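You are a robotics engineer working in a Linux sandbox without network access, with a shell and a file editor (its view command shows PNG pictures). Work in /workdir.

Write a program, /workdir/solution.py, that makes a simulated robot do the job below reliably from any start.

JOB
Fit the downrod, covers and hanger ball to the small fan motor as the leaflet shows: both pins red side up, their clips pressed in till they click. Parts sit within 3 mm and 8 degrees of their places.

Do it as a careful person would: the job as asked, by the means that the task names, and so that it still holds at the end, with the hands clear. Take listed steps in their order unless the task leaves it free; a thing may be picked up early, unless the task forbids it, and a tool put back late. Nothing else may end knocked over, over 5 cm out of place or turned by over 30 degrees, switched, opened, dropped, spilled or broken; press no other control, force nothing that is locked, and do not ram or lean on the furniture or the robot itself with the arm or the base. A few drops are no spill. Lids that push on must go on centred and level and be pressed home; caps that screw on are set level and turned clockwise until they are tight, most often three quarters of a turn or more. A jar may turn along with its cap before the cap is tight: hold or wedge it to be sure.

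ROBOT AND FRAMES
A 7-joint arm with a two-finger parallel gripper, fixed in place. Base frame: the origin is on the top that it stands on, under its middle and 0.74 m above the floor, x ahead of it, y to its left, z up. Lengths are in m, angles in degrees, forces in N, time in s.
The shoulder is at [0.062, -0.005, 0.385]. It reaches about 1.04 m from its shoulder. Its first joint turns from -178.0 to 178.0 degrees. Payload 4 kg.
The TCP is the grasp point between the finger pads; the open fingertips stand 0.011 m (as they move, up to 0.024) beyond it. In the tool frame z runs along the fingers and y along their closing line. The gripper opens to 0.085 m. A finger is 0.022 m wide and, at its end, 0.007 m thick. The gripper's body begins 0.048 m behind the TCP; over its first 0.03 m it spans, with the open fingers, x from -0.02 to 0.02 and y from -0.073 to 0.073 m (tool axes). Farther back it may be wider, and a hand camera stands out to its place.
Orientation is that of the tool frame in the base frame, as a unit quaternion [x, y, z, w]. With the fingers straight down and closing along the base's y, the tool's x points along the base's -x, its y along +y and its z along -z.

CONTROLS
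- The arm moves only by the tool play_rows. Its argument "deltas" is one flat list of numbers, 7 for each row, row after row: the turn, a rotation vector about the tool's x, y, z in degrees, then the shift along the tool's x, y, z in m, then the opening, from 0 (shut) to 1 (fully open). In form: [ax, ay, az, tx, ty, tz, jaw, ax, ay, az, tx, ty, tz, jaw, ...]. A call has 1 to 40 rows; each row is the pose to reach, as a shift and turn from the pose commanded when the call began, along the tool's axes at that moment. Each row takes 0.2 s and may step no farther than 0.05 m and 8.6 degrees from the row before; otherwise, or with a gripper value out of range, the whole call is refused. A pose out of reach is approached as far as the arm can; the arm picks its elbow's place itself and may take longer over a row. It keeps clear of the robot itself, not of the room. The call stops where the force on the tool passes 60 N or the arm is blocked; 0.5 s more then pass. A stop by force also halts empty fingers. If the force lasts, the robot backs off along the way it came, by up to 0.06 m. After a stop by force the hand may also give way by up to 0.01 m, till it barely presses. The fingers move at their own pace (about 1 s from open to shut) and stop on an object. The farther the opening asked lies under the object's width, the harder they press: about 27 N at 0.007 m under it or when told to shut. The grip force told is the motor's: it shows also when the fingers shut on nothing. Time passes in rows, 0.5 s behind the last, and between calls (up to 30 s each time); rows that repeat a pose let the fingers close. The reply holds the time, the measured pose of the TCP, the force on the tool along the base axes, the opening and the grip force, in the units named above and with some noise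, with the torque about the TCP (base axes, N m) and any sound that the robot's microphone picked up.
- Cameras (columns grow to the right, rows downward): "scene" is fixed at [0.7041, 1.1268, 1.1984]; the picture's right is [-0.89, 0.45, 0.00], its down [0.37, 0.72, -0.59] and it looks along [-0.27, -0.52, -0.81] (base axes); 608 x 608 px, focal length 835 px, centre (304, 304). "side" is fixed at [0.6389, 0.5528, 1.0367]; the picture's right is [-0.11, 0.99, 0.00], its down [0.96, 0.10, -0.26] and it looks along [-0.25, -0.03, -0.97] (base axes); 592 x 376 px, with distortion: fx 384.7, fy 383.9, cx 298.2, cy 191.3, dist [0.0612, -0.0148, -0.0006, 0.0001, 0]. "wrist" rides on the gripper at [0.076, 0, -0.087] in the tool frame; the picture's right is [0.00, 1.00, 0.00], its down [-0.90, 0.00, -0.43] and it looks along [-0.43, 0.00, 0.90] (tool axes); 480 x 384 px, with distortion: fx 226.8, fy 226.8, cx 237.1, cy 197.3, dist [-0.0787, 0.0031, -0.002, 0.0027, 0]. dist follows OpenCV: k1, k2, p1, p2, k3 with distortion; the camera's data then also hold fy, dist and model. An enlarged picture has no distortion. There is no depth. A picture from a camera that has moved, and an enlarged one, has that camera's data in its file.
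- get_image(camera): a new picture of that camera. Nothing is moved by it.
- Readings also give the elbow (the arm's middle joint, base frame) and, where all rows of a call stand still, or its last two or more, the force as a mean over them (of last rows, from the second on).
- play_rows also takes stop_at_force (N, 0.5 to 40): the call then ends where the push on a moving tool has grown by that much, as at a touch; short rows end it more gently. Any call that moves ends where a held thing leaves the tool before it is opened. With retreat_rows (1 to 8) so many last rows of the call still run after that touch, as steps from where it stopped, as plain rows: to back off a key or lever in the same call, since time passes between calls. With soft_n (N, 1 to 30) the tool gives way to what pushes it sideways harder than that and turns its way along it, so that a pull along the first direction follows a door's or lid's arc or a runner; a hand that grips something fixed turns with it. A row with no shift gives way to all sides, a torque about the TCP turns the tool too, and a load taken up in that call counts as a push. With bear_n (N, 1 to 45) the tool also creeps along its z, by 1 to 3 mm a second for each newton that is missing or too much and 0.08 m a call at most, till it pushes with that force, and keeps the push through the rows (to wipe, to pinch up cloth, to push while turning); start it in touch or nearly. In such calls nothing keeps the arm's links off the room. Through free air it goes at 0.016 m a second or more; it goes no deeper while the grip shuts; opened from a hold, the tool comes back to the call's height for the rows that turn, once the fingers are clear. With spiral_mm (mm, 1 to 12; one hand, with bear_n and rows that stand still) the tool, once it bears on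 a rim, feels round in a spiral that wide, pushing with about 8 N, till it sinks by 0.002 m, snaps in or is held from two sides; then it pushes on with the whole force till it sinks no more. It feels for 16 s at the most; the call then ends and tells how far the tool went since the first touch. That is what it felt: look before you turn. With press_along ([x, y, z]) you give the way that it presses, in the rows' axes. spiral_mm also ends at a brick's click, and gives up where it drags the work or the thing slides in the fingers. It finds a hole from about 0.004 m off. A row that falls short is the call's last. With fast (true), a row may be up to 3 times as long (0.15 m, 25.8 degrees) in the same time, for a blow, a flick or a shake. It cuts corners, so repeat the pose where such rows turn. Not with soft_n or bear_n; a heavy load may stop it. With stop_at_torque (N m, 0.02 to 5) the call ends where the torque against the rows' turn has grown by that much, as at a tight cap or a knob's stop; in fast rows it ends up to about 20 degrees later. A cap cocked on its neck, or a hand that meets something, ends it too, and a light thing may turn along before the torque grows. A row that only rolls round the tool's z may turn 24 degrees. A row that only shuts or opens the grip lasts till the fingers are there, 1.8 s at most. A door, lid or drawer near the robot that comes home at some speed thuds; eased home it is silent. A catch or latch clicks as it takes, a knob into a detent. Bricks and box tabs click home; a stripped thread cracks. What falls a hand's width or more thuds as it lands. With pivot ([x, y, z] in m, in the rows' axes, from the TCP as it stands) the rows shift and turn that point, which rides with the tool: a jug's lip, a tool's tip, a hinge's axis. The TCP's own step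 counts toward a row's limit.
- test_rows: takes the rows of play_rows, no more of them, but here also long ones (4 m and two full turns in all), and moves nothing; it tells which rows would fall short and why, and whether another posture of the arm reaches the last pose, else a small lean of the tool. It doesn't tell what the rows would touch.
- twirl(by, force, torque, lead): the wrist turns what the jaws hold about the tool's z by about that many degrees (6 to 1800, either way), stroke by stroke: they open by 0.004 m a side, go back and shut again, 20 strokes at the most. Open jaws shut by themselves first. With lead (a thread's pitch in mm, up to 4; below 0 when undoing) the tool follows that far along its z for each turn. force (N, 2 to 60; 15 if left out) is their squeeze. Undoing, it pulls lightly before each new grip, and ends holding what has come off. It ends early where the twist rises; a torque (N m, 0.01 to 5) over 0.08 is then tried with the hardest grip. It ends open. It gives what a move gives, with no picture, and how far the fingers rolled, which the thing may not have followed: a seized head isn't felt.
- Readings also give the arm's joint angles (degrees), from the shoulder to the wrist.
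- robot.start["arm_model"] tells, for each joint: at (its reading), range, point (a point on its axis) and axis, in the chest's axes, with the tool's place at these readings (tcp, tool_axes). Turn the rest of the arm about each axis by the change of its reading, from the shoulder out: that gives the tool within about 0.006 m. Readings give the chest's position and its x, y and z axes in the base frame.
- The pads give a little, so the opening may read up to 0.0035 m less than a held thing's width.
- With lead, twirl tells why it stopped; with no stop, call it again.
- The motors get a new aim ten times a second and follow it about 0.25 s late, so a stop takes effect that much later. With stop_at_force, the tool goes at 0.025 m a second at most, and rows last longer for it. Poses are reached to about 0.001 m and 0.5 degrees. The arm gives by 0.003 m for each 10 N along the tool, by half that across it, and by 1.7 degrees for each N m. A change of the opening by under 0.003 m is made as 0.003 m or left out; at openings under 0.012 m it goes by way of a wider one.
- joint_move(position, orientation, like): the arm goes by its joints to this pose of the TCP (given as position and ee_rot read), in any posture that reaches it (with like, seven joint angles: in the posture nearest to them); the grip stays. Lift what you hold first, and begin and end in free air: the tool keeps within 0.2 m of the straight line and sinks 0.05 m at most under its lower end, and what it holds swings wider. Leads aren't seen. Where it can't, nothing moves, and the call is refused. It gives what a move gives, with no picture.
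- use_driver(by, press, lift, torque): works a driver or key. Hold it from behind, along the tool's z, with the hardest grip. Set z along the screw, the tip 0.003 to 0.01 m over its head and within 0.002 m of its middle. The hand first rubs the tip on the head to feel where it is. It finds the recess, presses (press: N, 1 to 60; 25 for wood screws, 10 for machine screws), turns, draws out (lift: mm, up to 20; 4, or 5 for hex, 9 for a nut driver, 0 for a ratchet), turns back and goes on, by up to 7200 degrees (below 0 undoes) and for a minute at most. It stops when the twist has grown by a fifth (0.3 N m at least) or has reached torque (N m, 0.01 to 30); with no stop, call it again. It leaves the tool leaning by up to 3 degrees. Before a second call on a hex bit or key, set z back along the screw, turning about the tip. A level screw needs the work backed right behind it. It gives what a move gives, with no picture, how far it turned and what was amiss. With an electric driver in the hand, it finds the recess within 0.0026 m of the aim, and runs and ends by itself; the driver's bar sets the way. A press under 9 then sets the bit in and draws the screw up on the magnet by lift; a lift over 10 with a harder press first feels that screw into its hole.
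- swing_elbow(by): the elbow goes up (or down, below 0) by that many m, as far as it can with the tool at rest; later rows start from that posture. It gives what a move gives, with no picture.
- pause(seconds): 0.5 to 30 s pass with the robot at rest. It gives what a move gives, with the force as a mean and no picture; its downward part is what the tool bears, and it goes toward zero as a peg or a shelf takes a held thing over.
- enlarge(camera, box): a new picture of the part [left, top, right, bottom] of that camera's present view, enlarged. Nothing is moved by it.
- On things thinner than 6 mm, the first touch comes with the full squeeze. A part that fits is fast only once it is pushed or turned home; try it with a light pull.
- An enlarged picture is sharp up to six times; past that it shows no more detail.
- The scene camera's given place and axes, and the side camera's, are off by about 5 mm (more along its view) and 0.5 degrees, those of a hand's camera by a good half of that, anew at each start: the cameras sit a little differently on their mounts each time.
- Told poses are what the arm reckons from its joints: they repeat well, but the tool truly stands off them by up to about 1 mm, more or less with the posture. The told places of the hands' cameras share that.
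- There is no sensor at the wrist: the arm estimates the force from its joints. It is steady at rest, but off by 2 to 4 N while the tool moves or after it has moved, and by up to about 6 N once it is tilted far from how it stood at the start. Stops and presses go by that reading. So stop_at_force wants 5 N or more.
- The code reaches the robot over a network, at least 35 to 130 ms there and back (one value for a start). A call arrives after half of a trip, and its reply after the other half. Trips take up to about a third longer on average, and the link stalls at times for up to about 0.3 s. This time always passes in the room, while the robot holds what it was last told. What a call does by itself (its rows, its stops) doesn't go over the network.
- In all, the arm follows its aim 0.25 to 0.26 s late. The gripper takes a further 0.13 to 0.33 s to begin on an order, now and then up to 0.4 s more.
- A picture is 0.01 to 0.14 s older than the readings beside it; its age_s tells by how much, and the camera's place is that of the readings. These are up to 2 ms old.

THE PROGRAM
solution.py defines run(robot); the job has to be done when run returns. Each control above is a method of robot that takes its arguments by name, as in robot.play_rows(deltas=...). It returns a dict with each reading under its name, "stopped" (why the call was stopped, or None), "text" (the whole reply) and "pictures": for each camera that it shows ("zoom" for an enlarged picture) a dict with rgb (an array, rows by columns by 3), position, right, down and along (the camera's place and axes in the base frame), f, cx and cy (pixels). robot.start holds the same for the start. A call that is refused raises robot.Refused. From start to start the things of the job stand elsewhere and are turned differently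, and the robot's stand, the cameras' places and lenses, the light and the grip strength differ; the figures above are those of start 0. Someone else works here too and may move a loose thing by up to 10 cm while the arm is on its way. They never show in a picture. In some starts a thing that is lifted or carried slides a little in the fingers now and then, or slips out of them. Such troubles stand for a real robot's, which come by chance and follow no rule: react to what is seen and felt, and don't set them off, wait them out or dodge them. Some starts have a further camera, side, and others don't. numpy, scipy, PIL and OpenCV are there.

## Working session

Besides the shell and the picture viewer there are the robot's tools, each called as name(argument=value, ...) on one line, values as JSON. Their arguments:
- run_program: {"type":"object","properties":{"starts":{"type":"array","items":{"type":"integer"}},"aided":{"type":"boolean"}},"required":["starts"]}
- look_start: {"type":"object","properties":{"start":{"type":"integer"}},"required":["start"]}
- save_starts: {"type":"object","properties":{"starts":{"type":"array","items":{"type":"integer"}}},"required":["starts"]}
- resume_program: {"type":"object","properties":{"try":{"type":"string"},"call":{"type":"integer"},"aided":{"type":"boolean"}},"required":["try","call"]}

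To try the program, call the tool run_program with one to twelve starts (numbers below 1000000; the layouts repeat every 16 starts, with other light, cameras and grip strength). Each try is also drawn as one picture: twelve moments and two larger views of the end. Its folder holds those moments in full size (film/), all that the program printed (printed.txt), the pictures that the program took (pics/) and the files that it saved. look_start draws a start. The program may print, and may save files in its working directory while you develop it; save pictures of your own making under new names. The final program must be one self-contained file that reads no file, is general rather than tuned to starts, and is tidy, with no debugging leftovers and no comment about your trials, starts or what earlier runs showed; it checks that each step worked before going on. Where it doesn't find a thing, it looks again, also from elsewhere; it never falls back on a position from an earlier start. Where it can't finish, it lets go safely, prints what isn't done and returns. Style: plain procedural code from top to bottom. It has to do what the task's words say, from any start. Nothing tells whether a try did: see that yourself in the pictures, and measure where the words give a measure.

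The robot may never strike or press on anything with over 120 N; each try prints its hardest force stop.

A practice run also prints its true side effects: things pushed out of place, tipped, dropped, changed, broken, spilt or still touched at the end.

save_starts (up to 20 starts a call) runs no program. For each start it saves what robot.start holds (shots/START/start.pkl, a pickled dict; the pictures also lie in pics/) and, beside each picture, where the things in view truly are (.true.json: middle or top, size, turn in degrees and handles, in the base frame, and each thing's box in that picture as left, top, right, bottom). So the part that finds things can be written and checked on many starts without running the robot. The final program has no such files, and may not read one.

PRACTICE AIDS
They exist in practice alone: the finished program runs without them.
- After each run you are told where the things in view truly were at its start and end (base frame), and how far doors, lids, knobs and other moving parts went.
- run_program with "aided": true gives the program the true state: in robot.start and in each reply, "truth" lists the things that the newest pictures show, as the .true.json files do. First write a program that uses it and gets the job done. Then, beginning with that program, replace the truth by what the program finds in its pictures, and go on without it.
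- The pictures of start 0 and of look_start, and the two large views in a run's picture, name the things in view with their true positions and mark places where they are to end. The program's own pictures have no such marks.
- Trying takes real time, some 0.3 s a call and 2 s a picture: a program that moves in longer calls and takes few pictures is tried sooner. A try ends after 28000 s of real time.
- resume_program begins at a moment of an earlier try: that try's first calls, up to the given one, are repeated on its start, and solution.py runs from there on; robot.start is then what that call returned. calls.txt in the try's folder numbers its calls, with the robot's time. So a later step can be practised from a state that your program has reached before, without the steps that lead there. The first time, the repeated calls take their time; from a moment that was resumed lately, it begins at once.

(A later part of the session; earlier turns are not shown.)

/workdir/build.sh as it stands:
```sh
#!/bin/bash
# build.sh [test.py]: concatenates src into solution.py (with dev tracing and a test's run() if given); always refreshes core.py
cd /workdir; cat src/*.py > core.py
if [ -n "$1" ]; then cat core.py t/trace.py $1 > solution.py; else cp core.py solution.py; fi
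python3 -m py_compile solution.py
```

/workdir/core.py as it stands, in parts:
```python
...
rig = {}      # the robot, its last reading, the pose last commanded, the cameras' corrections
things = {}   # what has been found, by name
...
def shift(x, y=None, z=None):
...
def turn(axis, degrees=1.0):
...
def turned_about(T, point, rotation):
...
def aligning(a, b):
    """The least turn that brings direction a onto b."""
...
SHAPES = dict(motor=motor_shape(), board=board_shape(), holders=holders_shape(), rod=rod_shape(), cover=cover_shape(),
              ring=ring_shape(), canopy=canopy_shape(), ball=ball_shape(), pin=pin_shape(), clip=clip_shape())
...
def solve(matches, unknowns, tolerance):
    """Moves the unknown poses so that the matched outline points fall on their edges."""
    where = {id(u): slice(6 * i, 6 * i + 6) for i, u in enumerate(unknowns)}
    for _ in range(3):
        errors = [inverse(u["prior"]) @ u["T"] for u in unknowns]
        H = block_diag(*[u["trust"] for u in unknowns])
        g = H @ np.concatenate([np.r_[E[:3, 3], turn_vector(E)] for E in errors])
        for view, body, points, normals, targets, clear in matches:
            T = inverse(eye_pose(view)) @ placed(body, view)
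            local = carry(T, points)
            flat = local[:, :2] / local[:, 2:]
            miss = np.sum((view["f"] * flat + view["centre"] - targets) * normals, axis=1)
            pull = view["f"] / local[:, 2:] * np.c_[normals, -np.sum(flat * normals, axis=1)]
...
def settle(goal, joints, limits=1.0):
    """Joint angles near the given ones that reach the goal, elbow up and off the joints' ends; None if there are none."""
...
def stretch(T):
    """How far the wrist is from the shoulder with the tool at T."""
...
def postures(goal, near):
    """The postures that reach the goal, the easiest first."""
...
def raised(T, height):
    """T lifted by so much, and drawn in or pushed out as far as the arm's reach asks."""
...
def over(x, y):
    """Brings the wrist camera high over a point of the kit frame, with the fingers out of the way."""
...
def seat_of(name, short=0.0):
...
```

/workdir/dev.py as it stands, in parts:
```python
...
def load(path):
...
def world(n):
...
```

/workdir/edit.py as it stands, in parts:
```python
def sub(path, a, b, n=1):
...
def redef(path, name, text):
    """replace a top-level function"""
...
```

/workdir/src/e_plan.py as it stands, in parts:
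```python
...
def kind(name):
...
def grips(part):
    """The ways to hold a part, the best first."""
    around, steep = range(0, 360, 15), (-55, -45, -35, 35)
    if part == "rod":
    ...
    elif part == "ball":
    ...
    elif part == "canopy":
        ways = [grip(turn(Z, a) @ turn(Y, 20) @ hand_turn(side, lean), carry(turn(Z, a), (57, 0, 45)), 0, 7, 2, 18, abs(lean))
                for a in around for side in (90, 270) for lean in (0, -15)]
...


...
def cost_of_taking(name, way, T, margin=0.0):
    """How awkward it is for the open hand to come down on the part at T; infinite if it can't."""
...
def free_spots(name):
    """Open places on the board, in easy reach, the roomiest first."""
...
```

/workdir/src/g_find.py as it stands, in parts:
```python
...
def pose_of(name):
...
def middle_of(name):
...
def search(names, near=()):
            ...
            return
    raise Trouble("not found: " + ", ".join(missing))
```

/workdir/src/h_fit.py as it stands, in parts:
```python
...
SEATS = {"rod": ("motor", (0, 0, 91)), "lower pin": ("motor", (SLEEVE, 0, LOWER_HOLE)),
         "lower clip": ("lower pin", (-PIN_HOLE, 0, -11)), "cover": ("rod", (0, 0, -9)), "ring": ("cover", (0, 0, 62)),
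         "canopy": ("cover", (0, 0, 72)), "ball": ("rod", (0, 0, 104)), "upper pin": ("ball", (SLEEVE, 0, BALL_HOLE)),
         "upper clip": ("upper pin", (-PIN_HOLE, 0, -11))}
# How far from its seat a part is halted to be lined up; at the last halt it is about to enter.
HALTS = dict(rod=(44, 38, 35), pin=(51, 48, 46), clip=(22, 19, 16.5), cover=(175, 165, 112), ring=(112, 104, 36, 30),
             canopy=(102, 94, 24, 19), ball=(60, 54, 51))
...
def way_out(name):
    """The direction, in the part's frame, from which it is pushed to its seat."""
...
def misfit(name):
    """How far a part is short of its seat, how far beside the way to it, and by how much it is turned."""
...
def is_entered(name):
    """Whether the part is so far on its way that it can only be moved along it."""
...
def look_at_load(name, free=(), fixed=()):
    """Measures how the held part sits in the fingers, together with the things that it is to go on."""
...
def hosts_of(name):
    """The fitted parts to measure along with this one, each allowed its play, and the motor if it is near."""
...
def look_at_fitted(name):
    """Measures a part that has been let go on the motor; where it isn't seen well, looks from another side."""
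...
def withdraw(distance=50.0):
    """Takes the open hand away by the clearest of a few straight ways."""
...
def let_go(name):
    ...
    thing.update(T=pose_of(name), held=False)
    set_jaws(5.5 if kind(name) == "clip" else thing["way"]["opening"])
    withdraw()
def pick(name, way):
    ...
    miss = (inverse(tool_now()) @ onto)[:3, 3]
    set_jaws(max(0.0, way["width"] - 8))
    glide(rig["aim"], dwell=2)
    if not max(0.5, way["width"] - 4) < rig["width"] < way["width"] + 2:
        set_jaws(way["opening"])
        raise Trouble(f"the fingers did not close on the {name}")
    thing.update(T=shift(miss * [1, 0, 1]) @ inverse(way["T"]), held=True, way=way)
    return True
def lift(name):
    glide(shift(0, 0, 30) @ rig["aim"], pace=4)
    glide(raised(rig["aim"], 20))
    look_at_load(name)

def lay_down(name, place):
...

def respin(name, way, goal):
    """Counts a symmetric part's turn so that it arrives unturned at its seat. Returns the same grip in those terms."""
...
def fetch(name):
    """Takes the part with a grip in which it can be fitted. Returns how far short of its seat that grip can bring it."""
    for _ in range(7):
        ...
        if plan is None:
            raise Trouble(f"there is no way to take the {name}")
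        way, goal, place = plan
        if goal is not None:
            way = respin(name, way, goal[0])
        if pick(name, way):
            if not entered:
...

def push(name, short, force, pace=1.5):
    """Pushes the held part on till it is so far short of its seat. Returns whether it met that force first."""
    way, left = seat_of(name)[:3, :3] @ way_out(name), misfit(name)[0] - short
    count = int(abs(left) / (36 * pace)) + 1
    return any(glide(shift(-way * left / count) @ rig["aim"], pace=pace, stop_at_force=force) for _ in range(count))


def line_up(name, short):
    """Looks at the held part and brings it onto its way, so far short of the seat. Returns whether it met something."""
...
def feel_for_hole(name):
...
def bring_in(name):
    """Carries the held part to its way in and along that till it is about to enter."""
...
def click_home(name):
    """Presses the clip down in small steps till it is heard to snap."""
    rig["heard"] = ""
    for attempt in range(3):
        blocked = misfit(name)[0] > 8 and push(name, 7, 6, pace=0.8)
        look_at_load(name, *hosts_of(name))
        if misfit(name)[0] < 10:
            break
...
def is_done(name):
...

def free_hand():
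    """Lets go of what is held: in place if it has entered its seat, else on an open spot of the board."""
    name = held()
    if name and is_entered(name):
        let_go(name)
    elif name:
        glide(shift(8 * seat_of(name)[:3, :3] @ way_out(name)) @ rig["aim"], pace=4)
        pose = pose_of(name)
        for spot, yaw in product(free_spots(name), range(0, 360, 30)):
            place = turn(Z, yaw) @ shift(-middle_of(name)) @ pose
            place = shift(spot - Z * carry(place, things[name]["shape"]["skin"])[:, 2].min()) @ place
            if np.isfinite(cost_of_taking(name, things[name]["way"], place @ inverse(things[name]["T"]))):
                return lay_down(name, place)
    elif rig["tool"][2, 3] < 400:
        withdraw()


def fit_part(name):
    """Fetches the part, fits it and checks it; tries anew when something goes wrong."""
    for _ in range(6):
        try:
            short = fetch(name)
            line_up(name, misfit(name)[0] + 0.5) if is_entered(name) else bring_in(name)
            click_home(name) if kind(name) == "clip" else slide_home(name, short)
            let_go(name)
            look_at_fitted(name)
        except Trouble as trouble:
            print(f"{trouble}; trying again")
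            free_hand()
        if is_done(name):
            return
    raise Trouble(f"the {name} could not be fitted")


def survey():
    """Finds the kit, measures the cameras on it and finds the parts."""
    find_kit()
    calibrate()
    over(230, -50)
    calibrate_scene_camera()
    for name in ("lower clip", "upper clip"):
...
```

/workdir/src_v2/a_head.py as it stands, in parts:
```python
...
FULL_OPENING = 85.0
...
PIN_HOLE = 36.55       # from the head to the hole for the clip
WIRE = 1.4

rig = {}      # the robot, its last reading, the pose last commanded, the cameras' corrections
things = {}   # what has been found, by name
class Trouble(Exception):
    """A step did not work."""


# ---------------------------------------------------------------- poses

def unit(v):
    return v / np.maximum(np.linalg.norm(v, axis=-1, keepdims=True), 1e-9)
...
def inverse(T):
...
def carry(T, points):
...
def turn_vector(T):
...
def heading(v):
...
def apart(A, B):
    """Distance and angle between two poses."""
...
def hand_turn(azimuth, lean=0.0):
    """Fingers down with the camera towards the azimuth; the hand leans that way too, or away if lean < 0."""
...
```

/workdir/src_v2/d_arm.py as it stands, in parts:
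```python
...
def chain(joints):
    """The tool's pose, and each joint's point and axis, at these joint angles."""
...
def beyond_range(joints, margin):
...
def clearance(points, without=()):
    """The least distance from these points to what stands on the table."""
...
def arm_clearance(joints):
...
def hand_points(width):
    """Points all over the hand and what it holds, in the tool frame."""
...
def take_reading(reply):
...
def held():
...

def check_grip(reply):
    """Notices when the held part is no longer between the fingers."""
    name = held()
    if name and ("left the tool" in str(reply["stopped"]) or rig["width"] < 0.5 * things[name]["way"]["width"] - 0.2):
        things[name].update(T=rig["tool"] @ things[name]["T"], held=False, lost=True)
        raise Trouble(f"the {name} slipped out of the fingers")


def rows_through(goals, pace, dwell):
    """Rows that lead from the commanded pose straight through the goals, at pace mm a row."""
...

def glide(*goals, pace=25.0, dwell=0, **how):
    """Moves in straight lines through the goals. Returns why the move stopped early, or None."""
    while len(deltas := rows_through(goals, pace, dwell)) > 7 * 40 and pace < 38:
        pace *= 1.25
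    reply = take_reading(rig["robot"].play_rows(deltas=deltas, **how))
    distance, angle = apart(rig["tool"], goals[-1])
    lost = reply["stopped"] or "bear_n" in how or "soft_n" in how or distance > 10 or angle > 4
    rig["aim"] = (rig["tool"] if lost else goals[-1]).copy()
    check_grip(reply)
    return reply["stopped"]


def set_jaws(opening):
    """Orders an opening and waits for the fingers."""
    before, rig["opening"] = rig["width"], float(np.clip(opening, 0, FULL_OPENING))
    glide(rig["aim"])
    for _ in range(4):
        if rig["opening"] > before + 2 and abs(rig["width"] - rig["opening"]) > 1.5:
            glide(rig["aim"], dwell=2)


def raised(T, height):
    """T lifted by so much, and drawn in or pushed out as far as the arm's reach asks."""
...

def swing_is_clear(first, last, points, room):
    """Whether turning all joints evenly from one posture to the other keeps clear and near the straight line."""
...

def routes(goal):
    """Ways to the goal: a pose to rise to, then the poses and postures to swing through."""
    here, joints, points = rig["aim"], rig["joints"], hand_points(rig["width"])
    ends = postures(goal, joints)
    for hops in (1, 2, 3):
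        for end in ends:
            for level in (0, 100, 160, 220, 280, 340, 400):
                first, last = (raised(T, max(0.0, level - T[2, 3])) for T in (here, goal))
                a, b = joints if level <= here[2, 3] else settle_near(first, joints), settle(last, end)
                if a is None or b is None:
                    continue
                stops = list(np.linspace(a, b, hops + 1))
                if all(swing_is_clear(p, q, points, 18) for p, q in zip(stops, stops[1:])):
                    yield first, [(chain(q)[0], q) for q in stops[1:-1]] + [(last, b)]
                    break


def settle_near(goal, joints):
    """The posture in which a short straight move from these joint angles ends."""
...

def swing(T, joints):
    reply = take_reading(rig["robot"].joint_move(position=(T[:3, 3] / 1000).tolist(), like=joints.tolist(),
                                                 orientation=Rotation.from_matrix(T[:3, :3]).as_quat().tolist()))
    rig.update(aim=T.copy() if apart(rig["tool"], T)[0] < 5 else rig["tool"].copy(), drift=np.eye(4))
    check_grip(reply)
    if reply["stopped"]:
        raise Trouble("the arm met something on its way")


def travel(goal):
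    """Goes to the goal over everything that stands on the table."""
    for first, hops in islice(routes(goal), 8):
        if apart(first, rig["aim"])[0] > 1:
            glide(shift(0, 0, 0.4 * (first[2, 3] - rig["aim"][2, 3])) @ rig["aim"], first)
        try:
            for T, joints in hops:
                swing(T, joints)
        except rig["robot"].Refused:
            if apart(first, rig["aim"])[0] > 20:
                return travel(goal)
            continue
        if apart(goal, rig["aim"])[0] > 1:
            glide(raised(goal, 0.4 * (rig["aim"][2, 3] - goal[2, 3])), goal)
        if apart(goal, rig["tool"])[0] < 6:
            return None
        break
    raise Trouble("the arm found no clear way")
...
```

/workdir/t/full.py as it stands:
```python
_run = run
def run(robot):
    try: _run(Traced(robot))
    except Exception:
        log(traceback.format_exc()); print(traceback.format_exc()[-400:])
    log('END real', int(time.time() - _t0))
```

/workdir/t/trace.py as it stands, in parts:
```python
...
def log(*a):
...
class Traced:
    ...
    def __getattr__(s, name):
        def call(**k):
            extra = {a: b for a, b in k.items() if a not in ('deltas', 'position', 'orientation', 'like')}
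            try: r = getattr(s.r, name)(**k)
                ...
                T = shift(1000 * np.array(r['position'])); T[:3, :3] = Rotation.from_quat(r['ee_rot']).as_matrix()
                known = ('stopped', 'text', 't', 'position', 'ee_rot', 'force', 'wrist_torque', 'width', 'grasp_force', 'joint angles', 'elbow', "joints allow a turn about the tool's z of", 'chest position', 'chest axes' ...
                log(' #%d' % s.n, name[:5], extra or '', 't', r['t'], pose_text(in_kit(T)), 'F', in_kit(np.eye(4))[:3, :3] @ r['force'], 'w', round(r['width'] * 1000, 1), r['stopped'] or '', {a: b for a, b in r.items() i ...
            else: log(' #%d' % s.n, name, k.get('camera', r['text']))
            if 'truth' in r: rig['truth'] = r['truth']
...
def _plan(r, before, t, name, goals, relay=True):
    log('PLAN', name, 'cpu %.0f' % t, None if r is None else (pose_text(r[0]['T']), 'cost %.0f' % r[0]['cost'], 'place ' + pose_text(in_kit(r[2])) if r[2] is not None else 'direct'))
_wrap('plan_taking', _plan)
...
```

```bash
cd /workdir; cat >> dev.py <<'E'
def state(run,n):
    s=pickle.load(open(f'runs/{run}/state{n:03d}.pkl','rb')); rig.clear(); things.clear(); rig.update(s['rig'])
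    for k,t in s['things'].items(): things[k]=dict(t,shape=SHAPES[k.split()[-1]])
E
ls runs/014_start9/state*; cat > t/dbg3.py <<'E'
from dev import *
import glob
state('014_start9',int(sorted(glob.glob('runs/014_start9/state*'))[1][-7:-4]))
print(rig['arm']['range'].T, rig['arm']['span'])
W=shift(20.9,0,23.4)@turn(Y,25)@turn(X,180)
for s in (0,51):
    G=seat_of('lower pin',s)@W
    print(s,stretch(G),postures(G,rig['joints']))
for h in (30,60,100,150,200):
    R=raised(G,h); print(h,R[:3,3]-G[:3,3],[settle(R,e) for e in postures(G,rig['joints'])])
E
python3 -m t.dbg3
```

```text
runs/014_start9/state070.pkl
runs/014_start9/state111.pkl
runs/014_start9/state201.pkl
[[-175.   -6. -175.    2. -175. -117. -175.]
 [ 175.  126.  175.  145.  175.  117.  175.]] 735.1802120598537
0 645.6706977911338 [array([28.25, 63.24,  1.12, 58.02,  6.29, 82.76, 15.23]), array([  22.98,   64.07,  -11.91,   57.68, -163.22,  -84.02, -171.19]), array([  44.76,   68.12,   43.09,   59.09,  152.15,  -86.91, -143.96]), array([   5.42,   82.93,  -76.86,   56.58, -110.  , -107.15,  163.87])]
51 694.6826971930631 [array([29.29, 71.26,  0.94, 38.98,  5.85, 93.85, 15.23]), array([  24.48,   72.42,  -16.66,   38.51, -159.14,  -95.28, -171.01]), array([  40.34,   74.12,   40.94,   40.02,  151.72,  -96.81, -150.52])]
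30 [ 0.  0. 30.] [array([29.16, 69.17,  0.5 , 38.11,  6.26, 96.81, 15.41]), array([  24.43,   70.34,  -17.19,   37.64, -159.04,  -98.23, -170.69]), array([  40.36,   72.04,   41.87,   39.19,  151.92,  -99.71, -150.21])]
60 [ 0.  0. 60.] [array([ 29.16,  67.35,   0.51,  36.58,   6.32, 100.13,  15.8 ]), array([  24.45,   68.56,  -17.78,   36.09, -158.83, -101.54, -170.27]), array([  40.19,   70.18,   42.74,   37.68,  152.07, -102.93, -150.05])]
100 [  0.   0. 100.] [array([ 29.16,  65.48,   0.56,  33.37,   6.43, 105.18,  16.42]), array([  24.58,   66.72,  -18.82,   32.85, -158.14, -106.58, -169.54]), array([  39.57,   68.08,   43.63,   34.49,  152.24, -107.76, -150.16])]
150 [  0.   0. 150.] [array([ 29.51,  64.24,   2.38,  26.92,   5.31, 112.78,  17.88]), array([  25.3 ,   65.46,  -19.43,   26.32, -157.27, -114.04, -167.84]), None]
200 [ -4.35  -2.47 200.  ] [None, None, None]
```

```bash
cd /workdir; for r in 11 4; do python3 lg.py 014_start$r "slide_home lower pin" 3 8 | grep -v "^v" | cut -c1-140; done; python3 lg.py 014_start11 "slide_home upper pin" 3 7 | grep -v "^v" | cut -c1-140;  for r in 11 4; do python3 lg.py 014_start$r "click_home lower" 3 22 | grep -v "^v" | grep -v "rod change"| cut -c1-140; done;  python3 lg.py 014_start11 "click_home upper" 3 22 | grep -v "^v" | grep -v "ball change"| cut -c1-140
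```

```text
lower pin change [0.1 -0.2 -0] [-0.3 -0.3 -1.3] now [62.1 0.6 107.2] [-0.2 -0.3 -1.3] misfit [46.1 0.6 1.4]
rod change [0 -0.1 -0] [-0.1 0 -0] now [0.3 -0.5 90.8] [-0 0.1 -0] misfit [-0.2 0.6 0.1]
#168 S8 t 215.6 [83.2 -0.7 125.9] [0.7 24.7 -179.6] F [1.4 -1.2 0.3] w 12.0
>> slide_home lower pin -5.684341886080802e-14
#169 S7 t 222.7 [37.6 -0.5 126.5] [0.7 24.3 -179.7] F [2.4 -1.1 -0.9] w 12.0
OBSERVE ok ['lower pin', 'rod'] ['motor'] [0.85, 0.91, 0.81] [[0.79, 0.63], [0.93, 0.22]] drift [0.2 -0.1 0.1] [0.1 -0.1 0]
lower pin change [-1 0.5 -0.5] [-2 -1.7 1.5] now [14.8 0.2 106] [-1.7 -2.1 1.4] misfit [-1.2 1 3]
rod change [-0 0.1 0] [0.5 -0.2 -0.2] now [0.3 -0.4 90.8] [0.5 -0.1 -0.2] misfit [-0.2 0.5 0.6]
>> let_go lower pin
#173 t 225.6 [36.2 -0.5 126.4] [1 24.7 -179.2] F [0 -0.7 -0.1] w 24.1 {'mean force': [0.73, 0.98, -0.4]}
#174 t 227.8 [57.4 -0.4 171.7] [1 24.7 -179.2] F [0.8 -0.8 0] w 24.1
lower pin change [0.3 0 0] [-0.1 -0.4 -0] now [62.3 0 107.4] [-0.3 0.1 0] misfit [46.3 0.4 0.3]
rod change [-0 0 0] [-0.1 -0 -0] now [-0.2 0.1 90.9] [-0.2 -0.1 -0.1] misfit [-0.1 0.2 0.2]
#126 S8 t 160.3 [81.9 0.6 123.5] [1.2 25.1 -179.6] F [0.7 0.3 -0.6] w 12.0
>> slide_home lower pin 5.684341886080802e-14
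#127 S7 t 167.1 [35.8 0.7 123.5] [1.2 25.1 -179.6] F [-0.6 -0 -0.7] w 12.0
OBSERVE ok ['lower pin', 'rod'] ['motor'] [0.79, 0.84, 0.85] [[0.78, 0.66], [0.85, 0.07]] drift [-0.3 0.7 0.3] [-0.1 -0 0]
lower pin change [-0.4 0.1 -0.2] [-0.5 -0.2 0] now [15.4 0.3 106.6] [-0.3 -0.1 0.1] misfit [-0.6 0.5 0.3]
rod change [-0 0 -0] [0.2 0.1 0.2] now [-0.2 0.1 90.8] [0.1 -0 0.1] misfit [-0.2 0.2 0.1]
>> let_go lower pin
#131 t 170.2 [35.8 0.8 123.4] [1.2 25.2 -179.6] F [-1.2 0.8 -0.8] w 24.0 {'mean force': [-1.16, -0.41, -0.62]}
#132 t 172.3 [56.1 0.7 168.9] [1.2 25.1 -179.7] F [-0.4 2.3 -0.9] w 24.0
ball change [0.1 0 -0.1] [0.1 -0 0] now [-1.1 1 194.8] [0.3 0.3 0.1] misfit [0.2 1.4 0.2]
rod change [-0 -0 -0] [-0.1 0.1 0] now [-0.7 -0.2 90.5] [0.5 0.2 0] misfit [-0.5 0.7 0.5]
#481 S8 t 702.9 [71.3 1 249] [-179.7 -0 -177.7] F [-0.3 -1.4 -0.7] w 12.0
>> slide_home upper pin 0.0
#482 S7 t 710.1 [22.3 0.5 249.1] [-179.7 -0 -177.7] F [0.7 -0.4 1.2] w 12.0
OBSERVE ok ['upper pin', 'ball', 'rod'] [] [0.91, 0.87, 0.6] [[0.9, 0.51], [0.93, 0.17]] drift [-0.6 0.3 0.4] [-0 -0.1 -0.1]
upper pin change [-0.1 -0.2 0.1] [-0.2 -0.2 -0.4] now [12.6 0.6 226.6] [0 0.1 -0.4] misfit [0.2 0.6 1.3]
ball change [-1.9 -0.3 0.1] [-0.2 -1.4 -0] now [-3 0.6 194.8] [0.1 -1.1 0] misfit [0.3 2.3 0.8]
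rod change [0 0 -0] [-0.6 -0.5 0.4] now [-0.7 -0.2 90.5] [-0.1 -0.3 0.4] misfit [-0.5 0.7 0.5]
>> let_go upper pin
lower pin change [0.1 -0.1 0] [-0 -0 0.1] now [16.1 -0.1 106.3] [0.5 0.5 -0.6] misfit [0.1 0.7 0.9]
#221 S8 t 291.6 [-19.8 26.5 155.9] [-89 -40.7 178.9] F [0.9 -1.2 0.5] w 1.2
>> click_home lower clip
#222 S6 t 294.8 [-20 26.4 145.7] [-88.8 -40.7 178.9] F [1.4 -0.8 2] w 1.2
OBSERVE ok ['lower clip', 'lower pin', 'rod'] ['motor'] [0.92, 0.8, 0.91, 0.85] [[0.84, 0.93], [0.99, 0.69]] drift [0.6 0.2 0.7] [-0 -0.3 -0
lower clip change [-0.4 0 0.2] [-1.2 0.6 0] now [-20.3 -0.5 102.1] [-0.6 1 -0.2] misfit [6.5 0.3 1.2]
lower pin change [-0 0.1 -0] [0.1 0 0.2] now [16.1 0.1 106.3] [0.6 0.5 -0.4] misfit [0.1 0.8 0.9]
#226 t 297.9 [-19.8 26.4 144.6] [-89 -40.7 178.9] F [1.5 -0.7 1.8] w 1.2
#227 t 299.1 [-19.7 26.4 142.5] [-89 -40.7 178.9] F [1 -0.7 1.4] w 1.2
#228 t 300.3 [-19.7 26.5 141.9] [-89 -40.9 178.9] F [0.8 -0.8 3.6] w 1.2
#229 t 301.5 [-19.3 26.4 141.5] [-88.9 -41.1 178.9] F [0.4 -0.2 7.4] w 1.2
#230 t 302.7 [-19.3 26.8 140.9] [-89.1 -41.4 179.1] F [0.7 -0.4 11.2] w 1.2
#231 t 303.9 [-19 27.2 139.9] [-89.1 -41.5 179] F [-0.1 1.4 12.9] w 1.2 {'heard': 'snap'}
#232 t 305.3 [-19.2 27.3 140.1] [-89.1 -41.5 179] F [1.1 -1.3 2.2] w 1.2
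OBSERVE ok ['lower clip', 'lower pin', 'rod'] ['motor'] [0.86, 0.87, 0.93, 0.86] [[0.73, 0.87], [0.99, 0.6]] drift [0.3 0.2 0.6] [-0 -0.3 -0
lower clip change [-0.1 -1.3 0] [-1.8 -0.7 -2.1] now [-19.7 -1.4 96.8] [-2.4 0.2 -3.1] misfit [1.3 1.2 3.6]
lower pin change [0.2 0.1 0] [-0 -0.2 -0.8] now [16.3 0.2 106.3] [0.6 0.4 -1.2] misfit [0.3 0.7 1.4]
>> let_go lower clip
#236 t 308.6 [-19.1 27.5 140] [-89.1 -41.5 179] F [0.8 -1.5 1.1] w 5.6 {'mean force': [1.14, 0.35, 1.59]}
#237 t 310.8 [-18.4 71 164.9] [-89 -41.5 179.1] F [1.3 -1.8 0.7] w 5.6
lower pin change [0 -0 0.1] [0 -0 0.2] now [16.2 -0.1 106.6] [0 0.1 -1.1] misfit [0.2 0.5 1.1]
#177 S8 t 234.1 [-20.5 28.7 155.1] [89.1 39.8 179.8] F [-0.8 1.3 -0.6] w 1.2
>> click_home lower clip
#178 S6 t 237.3 [-20.3 28.3 144.6] [89.1 39.9 179.9] F [0.4 2.5 0.5] w 1.2
OBSERVE ok ['lower clip', 'lower pin', 'rod'] ['motor'] [0.87, 0.86, 0.89, 0.78] [[0.75, 0.85], [0.99, 0.31]] drift [-1.3 0.5 1.3] [-0 -0.1 
lower clip change [0 -0.3 -0.2] [-0.3 -0.1 -0.6] now [-20.3 -0.2 101.9] [-0.5 -0.2 -1.5] misfit [6.3 0.2 0.6]
lower pin change [-0.1 0 -0.1] [-0.1 0.1 -0.1] now [16.1 -0.1 106.5] [-0.1 0.2 -1.2] misfit [0.1 0.5 1.2]
#182 t 240.3 [-20.1 28.4 142.4] [89.1 39.9 179.9] F [0.5 2.6 0.8] w 1.2
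#183 t 241.5 [-20.1 28.2 140.2] [89.1 39.9 179.9] F [0.6 2.9 0.5] w 1.2
#184 t 242.6 [-19.8 28.2 139.7] [89.2 40.1 179.9] F [0.2 3.2 4.4] w 1.2
#185 t 243.8 [-19.5 28.3 138.7] [89.2 40.1 179.9] F [0.2 3.6 5.2] w 1.2 {'heard': 'snap'}
#186 t 244.8 [-19.6 28.5 138.9] [89.2 40.1 180] F [0.8 3 1.3] w 1.2
OBSERVE ok ['lower clip', 'lower pin', 'rod'] ['motor'] [0.88, 0.79, 0.91, 0.74] [[0.77, 0.8], [0.99, 0.25]] drift [-1.4 0.2 1.1] [-0 -0.1 0
lower clip change [-0.3 -0.9 0.7] [-0.8 0.2 -0.7] now [-20.1 -0.8 97.1] [-1.2 -0 -2.6] misfit [1.5 0.6 1.1]
lower pin change [-0 0 -0] [-0 -0 -1.4] now [16.1 -0 106.4] [-0.1 0.2 -2.6] misfit [0.1 0.6 2.6]
>> let_go lower clip
#190 t 249.1 [-19.7 28.4 139.1] [89.2 40.2 180] F [-0.8 3.5 0.7] w 4.4 {'mean force': [-2.94, 2.3, 1.04]}
#191 t 251.2 [-18.7 71.3 164.4] [89.2 40.1 180] F [0.2 3.6 0.3] w 4.8
OBSERVE ok ['lower clip', 'lower pin', 'rod'] ['motor'] [0.95, 0.9, 0.94, 0.83] [[0.91, 0.94], [1.0, 0.27]] drift [-0.8 0.6 1.6] [-0 -0 0]
lower clip change [-0 0.2 0.1] [0 0.7 1.9] now [-20.2 -0.6 97.2] [-1.2 0.7 -0.7] misfit [2.3 0.7 1.4]
upper pin change [-0 0.1 -0.1] [0.1 -0 0.3] now [14.6 0.3 226] [0 0.8 -0.4] misfit [0.5 0.9 1.4]
#530 S8 t 767.9 [-20.1 5.3 286.8] [-89.5 0 177.9] F [-0.4 -1.2 0.3] w 1.2
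>> click_home upper clip
#531 S6 t 770.9 [-19.8 5.2 277.7] [-89.4 0 177.9] F [0.3 -0.3 0.8] w 1.2
OBSERVE ok ['upper clip', 'upper pin', 'ball'] [] [0.87, 0.9, 0.92] [[0.84, 0.94], [0.9, 0.34]] drift [-0.1 0 0.4] [0 -0.1 -0.1]
upper clip change [-0 1 -0.1] [-0.2 0.1 2.2] now [-21.9 1.4 223.1] [-0.4 1.5 1.9] misfit [7.5 1.1 2.5]
upper pin change [-0.1 0 0] [-0 0.1 -0.1] now [14.5 0.3 226.1] [0 0.9 -0.5] misfit [0.4 0.8 1.5]
#535 t 773.9 [-20 5.2 275.6] [-89.4 0 177.9] F [-0.1 -1.2 0.9] w 1.2
#536 t 775.1 [-19.9 5 273.8] [-89.4 0 177.9] F [-0.4 -1.2 1] w 1.2
#537 t 776.3 [-20.7 4.3 272.4] [-89.4 0 177.9] F [0.2 -0.7 2.6] w 1.2
#538 t 777.5 [-20.4 4.2 272.1] [-89.5 -0.1 178.1] F [-0.1 -0.7 5.2] w 1.2
#539 t 778.7 [-20 4.6 272.2] [-89.5 -0.1 178.1] F [-0.6 -0.5 8.9] w 1.2
#540 t 779.9 [-19.7 4.8 271.7] [-89.4 -0.3 178] F [-1 -0.7 11.3] w 1.2
#541 t 781.1 [-20.1 4.8 270.8] [-89.4 -0.3 178.2] F [-1.6 -0.3 14.2] w 1.2 {'heard': 'snap'}
#542 t 782.7 [-20.3 4.6 271.3] [-89.4 -0.3 178] F [0.8 -1.1 2] w 1.2
OBSERVE ok ['upper clip', 'upper pin', 'ball'] [] [0.87, 0.92, 0.94] [[0.79, 0.82], [0.96, 0.26]] drift [-0.2 0 0.4] [0 -0.1 -0.1]
upper clip change [0 -0.6 0.6] [-0.4 -0.1 -1.2] now [-22.2 0 216.6] [-0.8 1.2 0.4] misfit [1.8 0.2 2.5]
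upper pin change [-0.2 0.1 0.1] [0.8 -1.4 0.1] now [14.4 0.4 226.2] [0.8 -0.5 -0.4] misfit [0.8 0.8 1.3]
>> let_go upper clip
#546 t 786.1 [-20.8 4.6 270.7] [-89.5 -0.3 178.1] F [0.7 -1.3 0.9] w 6.4 {'mean force': [1.12, 0.82, 1.47]}
#547 t 788.3 [-18.6 4.8 321] [-89.5 -0.3 178.2] F [1.4 0.3 -0.6] w 6.4
```

```bash
cd /workdir; python3 - <<'E'
from edit import *
sub('a_head.py','''    """A step did not work."""
''','''    """A step did not work."""


class Impasse(Trouble):
    """Trying the step again would not help."""
''')
redef('d_arm.py','check_grip','''
def check_grip(reply):
    """Notices when the held part is no longer between the fingers."""
    name = held()
    if name and ("left the tool" in str(reply["stopped"]) or rig["width"] < max(0.5, things[name]["gripped"] - 4)):
        things[name].update(T=rig["tool"] @ things[name]["T"], held=False, lost=True)
        raise Trouble(f"the {name} slipped out of the fingers")
''')
redef('d_arm.py','rows_through','''
def steps_through(goals, pace):
    """Poses that lead from the commanded one straight through the goals, at pace mm a step."""
    steps = [rig["aim"]]
    for goal in goals:
        last, D = steps[-1], inverse(steps[-1]) @ goal
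        count = int(max(np.linalg.norm(D[:3, 3]) / pace, np.linalg.norm(turn_vector(D)) / min(7.0, 2 * pace))) + 1
        steps += [last @ shift(D[:3, 3] * k / count) @ turn(turn_vector(D), k / count) for k in range(1, count + 1)]
    return steps[1:]


def rows_of(poses):
    offsets = [inverse(rig["aim"]) @ T for T in poses]
    return [float(v) for D in offsets for v in (*turn_vector(D), *D[:3, 3] / 1000, rig["opening"] / FULL_OPENING)]
''')
redef('d_arm.py','glide','''
def glide(*goals, pace=25.0, dwell=0, **how):
    """Moves in straight lines through the goals. Returns why the move stopped early, or None."""
    steps = steps_through(goals, pace) + [goals[-1]] * dwell
    for first in range(0, len(steps), 40):
        poses = steps[first:first + 40]
        reply = take_reading(rig["robot"].play_rows(deltas=rows_of(poses), **how))
        distance, angle = apart(rig["tool"], poses[-1])
        stopped = reply["stopped"] or ("it fell short" if distance > 20 or angle > 6 else None)
        rig["aim"] = (rig["tool"] if stopped or "bear_n" in how else poses[-1]).copy()
        check_grip(reply)
        if stopped:
            return stopped
    return None
''')
redef('d_arm.py','set_jaws','''
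def set_jaws(opening):
    """Orders an opening for the empty hand and waits for the fingers."""
    before, rig["opening"] = rig["width"], opening
    if abs(before - opening) > 1:
        glide(rig["aim"])
    for _ in range(3):
        if opening > before + 2 and abs(rig["width"] - opening) > 1.5:
            glide(rig["aim"], dwell=2)
''')
redef('d_arm.py','swing_is_clear','''
def joint_path(first, last, step):
    return np.linspace(first, last, int(np.abs(last - first).max() / step) + 4)


def swing_is_clear(first, last, points):
    """Whether turning all joints evenly from one posture to the other keeps clear and near the straight line."""
    path = joint_path(first, last, 3)
    poses = [chain(q)[0] for q in path]
    track = np.array([T[:3, 3] for T in poses])
    line = np.linspace(track[0], track[-1], 20)
    if np.linalg.norm(track[:, None] - line, axis=2).min(axis=1).max() > 170:
        return False
    if track[:, 2].min() < min(track[0, 2], track[-1, 2]) - 40:
        return False
    if np.ptp(track[:, :2], axis=0).max() > 80 and min(carry(T, points)[:, 2].min() for T in poses) < OVER_LOOSE_PARTS:
        return False
    for T, q in zip(poses, path):
        from_ends = min(sum(apart(T, end)) for end in (poses[0], poses[-1]))
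        if clearance(carry(T, points)) < min(18, 8 + from_ends / 5) or arm_clearance(q) < 0:
            return False
    return True
''')
redef('d_arm.py','routes','''
def routes(goal):
    """Ways to the goal: a pose to rise to, then the postures to swing through."""
    here, joints, points = rig["aim"], rig["joints"], hand_points(rig["width"])
    ends = postures(goal, joints)
    for hops, end in product((1, 2, 3), ends):
        for level in (0, *range(130, 431, 30)):
            first, last = (raised(T, max(0.0, level - T[2, 3])) for T in (here, goal))
            a, b = joints if level <= here[2, 3] else settle_near(first, joints), settle(last, end)
            if a is None or b is None:
                continue
            stops = list(np.linspace(a, b, hops + 1))
            if all(swing_is_clear(p, q, points) for p, q in zip(stops, stops[1:])):
                yield first, [(chain(q)[0], q) for q in stops[1:-1]] + [(last, b)]
                break
''')
redef('d_arm.py','swing','''
def swing(T, joints):
    """Turns the joints to this pose and posture, or follows that path by rows. Returns whether the arm could."""
    robot = rig["robot"]
    try:
        reply = take_reading(robot.joint_move(position=(T[:3, 3] / 1000).tolist(), like=joints.tolist(),
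                                              orientation=Rotation.from_matrix(T[:3, :3]).as_quat().tolist()))
        rig["aim"] = T.copy() if apart(rig["tool"], T)[0] < 5 else rig["tool"].copy()
        check_grip(reply)
        stopped = reply["stopped"]
    except robot.Refused:
        poses = [chain(q)[0] for q in joint_path(rig["joints"], joints, 12)[1:-1]] + [T]
        if "fall short" in robot.test_rows(deltas=rows_of(poses))["text"]:
            return False
        stopped = glide(*poses)
    rig["drift"] = np.eye(4)
    if stopped:
        raise Trouble("the arm was stopped on its way")
    return True
''')
redef('d_arm.py','travel','''
def travel(goal):
    """Goes to the goal over everything that stands on the table."""
    for first, hops in islice(routes(goal), 8):
        start = rig["aim"]
        if apart(first, start)[0] > 1:
            glide(shift(0, 0, 0.4 * (first[2, 3] - start[2, 3])) @ start, first)
        if all(swing(T, joints) for T, joints in hops):
            if apart(goal, rig["aim"])[0] > 1:
                glide(raised(goal, 0.4 * (rig["aim"][2, 3] - goal[2, 3])), goal)
            if apart(goal, rig["tool"])[0] < 6:
                return None
            break
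        if apart(start, rig["aim"])[0] > 20:
            return travel(goal)
    raise Trouble("the arm found no clear way")
''')
sub('a_head.py','WIRE = 1.4\n','WIRE = 1.4\nOVER_LOOSE_PARTS = 105.0\n')
sub('e_plan.py','turn(Y, 20) @ hand_turn(side, lean), carry(turn(Z, a), (57, 0, 45)), 0, 7, 2, 18,','turn(Y, 16) @ hand_turn(side, lean), carry(turn(Z, a), (56.5, 0, 45)), 0, 7, 3.8, 20,')
sub('g_find.py','raise Trouble("not found: "','raise Impasse("not found: "')
sub('h_fit.py','(-PIN_HOLE, 0, -11)','(-PIN_HOLE, 0, -9.8)',0)
sub('h_fit.py','clip=(22, 19, 16.5)','clip=(21, 17.5, 15.3)')
sub('h_fit.py','''    set_jaws(max(0.0, way["width"] - 8))
    glide(rig["aim"], dwell=2)
    if not max(0.5, way["width"] - 4) < rig["width"] < way["width"] + 2:
''','''    set_jaws(max(0.0, way["width"] - 8))
    if rig["width"] > way["width"] + 1:
        glide(rig["aim"], dwell=3)
    if not max(0.5, way["width"] - 4) < rig["width"] < way["width"] + 2.5:
''')
sub('h_fit.py','held=True, way=way)','held=True, way=way, gripped=rig["width"])')
sub('h_fit.py','''    glide(shift(0, 0, 30) @ rig["aim"], pace=4)
    glide(raised(rig["aim"], 20))
''','''    glide(shift(0, 0, 30) @ rig["aim"], raised(rig["aim"], 45), pace=4)
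''')
sub('h_fit.py','''            if goal is not None:
                return float((inverse(seat_of(name)) @ goal[0])[:3, 3] @ way_out(name))
''','''            if goal is not None:
                return None
''')
sub('h_fit.py','''    """Takes the part with a grip in which it can be fitted. Returns how far short of its seat that grip can bring it."""''','''    """Takes the part with a grip in which it can be fitted."""''')
sub('h_fit.py','''            raise Trouble(f"there is no way to take the {name}")''','''            raise Impasse(f"there is no way to take the {name}")''')
redef('h_fit.py','respin','''
def aimed(name, way, goal):
    """The grip, with how far short of the seat it brings the part; a symmetric part's turn is counted from the goal."""
    D = inverse(seat_of(name)) @ goal
    spin = turn(Z, heading(D[:3, 0]))
    things[name]["T"] = things[name]["T"] @ inverse(spin)
    return dict(way, T=spin @ way["T"], onto=spin @ way["onto"], point=carry(spin, way["point"]),
                short=round(D[:3, 3] @ way_out(name)))
''')
sub('h_fit.py','respin(name','aimed(name')
redef('h_fit.py','push','''
def push(name, short, force, pace=1.5):
    """Pushes the held part on till it is so far short of its seat. Returns whether it met that force first."""
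    way = seat_of(name)[:3, :3] @ way_out(name)
    return glide(shift(way * (short - misfit(name)[0])) @ rig["aim"], pace=pace, stop_at_force=force)
''')
redef('h_fit.py','slide_home','''
def slide_home(name):
    short = things[name]["way"]["short"]
    for attempt in range(4):
        push(name, short + (0.4 if kind(name) == "pin" else -1.5), 7 + 3 * attempt)
        look_at_load(name, *hosts_of(name))
        left = misfit(name)[0]
        if left < short + 1.6:
            return
        if attempt % 2:
            feel_for_hole(name)
        elif left > short + 5:
            push(name, left + 3, 15)
            line_up(name, left + 2)
    raise Trouble(f"the {name} does not slide home")
''')
sub('h_fit.py','''        blocked = misfit(name)[0] > 8 and push(name, 7, 6, pace=0.8)
''','''        push(name, min(misfit(name)[0], 5), 6, pace=0.8)
''')
sub('h_fit.py','''    for attempt in range(3):
        push(name, min''','''    for _ in range(3):
        push(name, min''')
sub('h_fit.py','if misfit(name)[0] < 10:','if misfit(name)[0] < 8:')
redef('h_fit.py','free_hand','''
def free_hand():
    """Lets go of what is held: in place if it has entered its seat, else on an open spot of the board."""
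    name = held()
    if not name:
        return withdraw()
    if is_entered(name):
        return let_go(name)
    if misfit(name)[1] < 12:
        push(name, HALTS[kind(name)][0], 15)
    thing, centred = things[name], shift(-middle_of(name)) @ pose_of(name)
    for spot, yaw in product(free_spots(name), sorted(range(-180, 180, 20), key=abs)):
        place = turn(Z, yaw) @ centred
        place = shift(spot - Z * carry(place, thing["shape"]["skin"])[:, 2].min()) @ place
        if np.isfinite(cost_of_taking(name, thing["way"], place @ inverse(thing["T"]))):
            return lay_down(name, place)
    raise Impasse(f"there is no place to put the {name} down")
''')
redef('h_fit.py','fit_part','''
def fit_part(name):
    """Fetches the part, fits it and checks it; tries anew when something goes wrong."""
    troubled = False
    for _ in range(8):
        try:
            if troubled:
                troubled = False
                free_hand()
            fetch(name)
            line_up(name, misfit(name)[0] + 0.5) if is_entered(name) else bring_in(name)
            click_home(name) if kind(name) == "clip" else slide_home(name)
            let_go(name)
            look_at_fitted(name)
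        except Impasse:
            raise
        except Trouble as trouble:
            print(f"Trying again: {trouble}.")
            troubled = True
        if is_done(name):
            return
    raise Impasse(f"the {name} could not be fitted")
''')
sub('/workdir/t/plan2.py','respin','aimed')
sub('/workdir/t/trace.py','''            else: log(' #%d' % s.n, name, k.get('camera', r['text']))''','''            else: log(' #%d' % s.n, name, k.get('camera', r['text'][:200]))''')
sub('/workdir/t/trace.py',"""r['stopped'] or '', {a: b for a, b in r.items() if a not in known} or ''""","""('STOP ' + r['stopped'][11:50]) if r['stopped'] else '', {a: b for a, b in r.items() if a not in known and a != 'mean force' and not a.startswith('stopped')} or ''""")
E
cat > t/mock.py <<'E'
# kinematic dry run of the whole job on true layouts: perfect vision, joint_move always follows `like`
import sys,time,core
from dev import *
class Mock:
    class Refused(Exception): pass
    def reply(s,T,q,w=None):
        s.T,s.q=T,q
        return {'position':T[:3,3]/1000,'ee_rot':Rotation.from_matrix(T[:3,:3]).as_quat(),'width':s.w/1000,'joint angles':q,'force':[0,0,0],'stopped':None,'heard':'snap'}
    def joint_move(s,position,like,orientation):
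        T=shift(np.array(position)*1000); T[:3,:3]=Rotation.from_quat(orientation).as_matrix(); q=np.array(like)
        P=[chain(x)[0] for x in np.linspace(s.q,q,12)]
        s.notes.append((max(p[2,3] for p in P),max(p[2,2] for p in P),np.abs(q-s.q).max(),held(),np.round(q).astype(int)))
        return s.reply(T,q)
    def play_rows(s,deltas,**k):
        T0,q=s.T,s.q
        for r in np.reshape(deltas,(-1,7)):
            T=T0@shift(r[3:6]*1000)@turn(r[:3]); q2=settle_near(T,q)
            if q2 is None or beyond_range(q2,-0.5).any(): s.bad.append((s.step,None if q2 is None else np.round(q2).astype(int)))
            q=q if q2 is None else q2
        s.w=max(r[6]*85,s.hold)
        return s.reply(T,q)
    def pause(s,seconds): return s.reply(s.T,s.q)
core.observe=lambda *a,**k: True
_pick=core.pick
def pick(name,way):
    m=rig['robot']; m.hold=way['width']; return _pick(name,way)
core.pick=pick
for n in map(int,sys.argv[1:]):
    world(n); m=Mock(); m.T,m.q,m.w,m.hold,m.notes,m.bad=rig['tool'],rig['joints'],85,0,[],[]; rig['robot']=m
    for a,b in (('pin 1','lower pin'),('pin 2','upper pin'),('clip 1','lower clip'),('clip 2','upper clip')): things[b]=things.pop(a)
    t=time.process_time(); print('layout',n)
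    try:
        m.step='over'; over(-230,-50)
        for name in SEATS:
            m.step=name; m.notes=[]; fit_part(name)
            for z,up,dq,h,q in m.notes:
                if up>-0.35 or dq>200 or (h and z>400): print('   ',name,'held' if h else 'free','z %.0f up %.2f dq %.0f'%(z,up,dq),q)
    except Trouble as e: print('   FAILED',name,e)
    seen=set(); print('   bad',[b for b in m.bad if not (b[0] in seen or seen.add(b[0]))],'cpu %.0f'%(time.process_time()-t),flush=True)
E
./build.sh t/full.py; (timeout 570 python3 -m t.mock 9 0 1 2 3 4 5 6 > v/p0.txt 2>&1 &  timeout 570 python3 -m t.mock 7 8 10 11 12 13 14 15 > v/p1.txt 2>&1; wait); cat v/p0.txt v/p1.txt
```

```text
layout 9
   FAILED lower clip there is no way to take the lower clip
   bad [] cpu 19
layout 0
Trying again: the arm found no clear way.
Trying again: the arm found no clear way.
Trying again: the arm found no clear way.
Trying again: the arm found no clear way.
Trying again: the arm found no clear way.
Trying again: the arm found no clear way.
Trying again: the arm found no clear way.
Trying again: the arm found no clear way.
   FAILED lower clip the lower clip could not be fitted
   bad [('lower clip', array([ 71,  65,   1,  20,   8, 119,  22]))] cpu 48
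layout 1
   FAILED lower clip there is no way to take the lower clip
   bad [] cpu 23
layout 2
   FAILED lower clip there is no way to take the lower clip
   bad [] cpu 18
layout 3
   FAILED lower clip there is no way to take the lower clip
   bad [] cpu 36
layout 4
   FAILED lower clip there is no way to take the lower clip
   bad [('lower clip', array([  42,   44,   18,  133,  -78,  -26, -177]))] cpu 17
layout 5
   FAILED lower clip there is no way to take the lower clip
   bad [] cpu 32
layout 6
   FAILED lower clip there is no way to take the lower clip
   bad [] cpu 18
layout 7
   FAILED lower clip there is no way to take the lower clip
   bad [] cpu 30
layout 8
   FAILED lower clip there is no way to take the lower clip
   bad [] cpu 21
layout 10
   FAILED lower clip there is no way to take the lower clip
   bad [('lower clip', array([ 29,  64,   1,  21,   7, 118,  18]))] cpu 24
layout 11
   FAILED lower clip there is no way to take the lower clip
   bad [] cpu 23
layout 12
   FAILED lower clip there is no way to take the lower clip
   bad [] cpu 19
layout 13
   FAILED lower clip there is no way to take the lower clip
   bad [] cpu 24
layout 14
   FAILED lower clip there is no way to take the lower clip
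   bad [] cpu 19
layout 15
   FAILED lower clip there is no way to take the lower clip
   bad [] cpu 17
```

```bash
cd /workdir; python3 - <<'E'
from edit import *
redef('d_arm.py','routes','''
def climb(T, joints, level, points):
    """Poses from T up to this level, the hand getting more upright if it has to, and the last posture; None if barred."""
    height = level - T[2, 3]
    if height <= 0:
        return [T], joints
    room, erect = min(3.0, clearance(carry(T, points)) - 0.5), turn_vector(aligning(T[:3, 2], -Z))
    for share in (0, 0.4, 0.8):
        poses = [T, raised(T, min(40.0, 0.4 * height)), raised(turned_about(T, T[:3, 3], turn(erect, share)), height)]
        end = settle_near(poses[-1], joints)
        if end is not None and not beyond_range(end, 2).any() and all(
                clearance(carry(step, points)) > room for step in steps_through(poses, 15)):
            return poses, end
    return None


def routes(goal):
    """Ways to the goal: the poses to rise through, the postures to swing through and the poses to come down through."""
    points, climbs = hand_points(rig["width"]), {}
    for hops, end, level in product((1, 2, 3), postures(goal, rig["joints"]), (0, *range(130, 431, 30))):
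        for T, joints in (rig["aim"], rig["joints"]), (goal, end):
            if (level, *joints) not in climbs:
                climbs[level, *joints] = climb(T, joints, level, points)
        up, down = climbs[level, *rig["joints"]], climbs[level, *end]
        if up and down:
            stops = np.linspace(up[1], down[1], hops + 1)
            if all(swing_is_clear(p, q, points) for p, q in zip(stops, stops[1:])):
                yield up[0][1:], [(chain(q)[0], q) for q in stops[1:-1]] + [(down[0][-1], down[1])], down[0][-2::-1]
''')
redef('d_arm.py','travel','''
def travel(goal):
    """Goes to the goal over everything that stands on the table."""
    for _ in range(4):
        start = rig["aim"]
        for up, hops, down in islice(routes(goal), 8):
            if up:
                glide(*up)
            if all(swing(T, joints) for T, joints in hops):
                if down:
                    glide(*down)
                if apart(goal, rig["tool"])[0] < 6:
                    return
            if rig["aim"] is not start:
                break
        else:
            break
    raise Trouble("the arm found no clear way")
''')
redef('d_arm.py','steps_through','''
def steps_through(poses, pace):
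    """Steps of pace mm that lead from the first pose straight through the others."""
    steps = []
    for last, goal in zip(poses, poses[1:]):
        D = inverse(last) @ goal
        count = int(max(np.linalg.norm(D[:3, 3]) / pace, np.linalg.norm(turn_vector(D)) / min(7.0, 2 * pace))) + 1
        steps += [last @ shift(D[:3, 3] * k / count) @ turn(turn_vector(D), k / count) for k in range(1, count + 1)]
    return steps
''')
sub('d_arm.py','steps_through(goals, pace) + [','steps_through([rig["aim"], *goals], pace) + [')
sub('/workdir/t/mock.py','core.pick=pick\n','''core.pick=pick
def click_home(name): push(name,0,5); things[name]['clicked']=True
core.click_home=click_home
''')
E
./build.sh t/full.py; (timeout 570 python3 -m t.mock 9 0 1 2 3 4 5 6 > v/p0.txt 2>&1 &  timeout 570 python3 -m t.mock 7 8 10 11 12 13 14 15 > v/p1.txt 2>&1; wait); cat v/p0.txt v/p1.txt | uniq
```

```text
layout 9
   bad [] cpu 52
layout 0
Trying again: the arm found no clear way.
   FAILED lower clip the lower clip could not be fitted
   bad [] cpu 38
layout 1
   bad [] cpu 59
layout 2
   bad [] cpu 56
layout 3
   bad [] cpu 62
layout 4
   bad [] cpu 58
layout 5
   bad [] cpu 93
layout 6
    ball held z 332 up -1.00 dq 323 [  -6   29  -31   90 -164  -65 -163]
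   bad [] cpu 51
layout 7
   bad [] cpu 57
layout 8
   bad [] cpu 53
layout 10
    upper pin free z 296 up -0.98 dq 202 [  18   32   18   88  -13   58 -156]
   bad [] cpu 63
layout 11
   bad [] cpu 51
layout 12
   bad [] cpu 56
layout 13
   bad [] cpu 58
layout 14
   bad [] cpu 47
layout 15
   bad [] cpu 57
```

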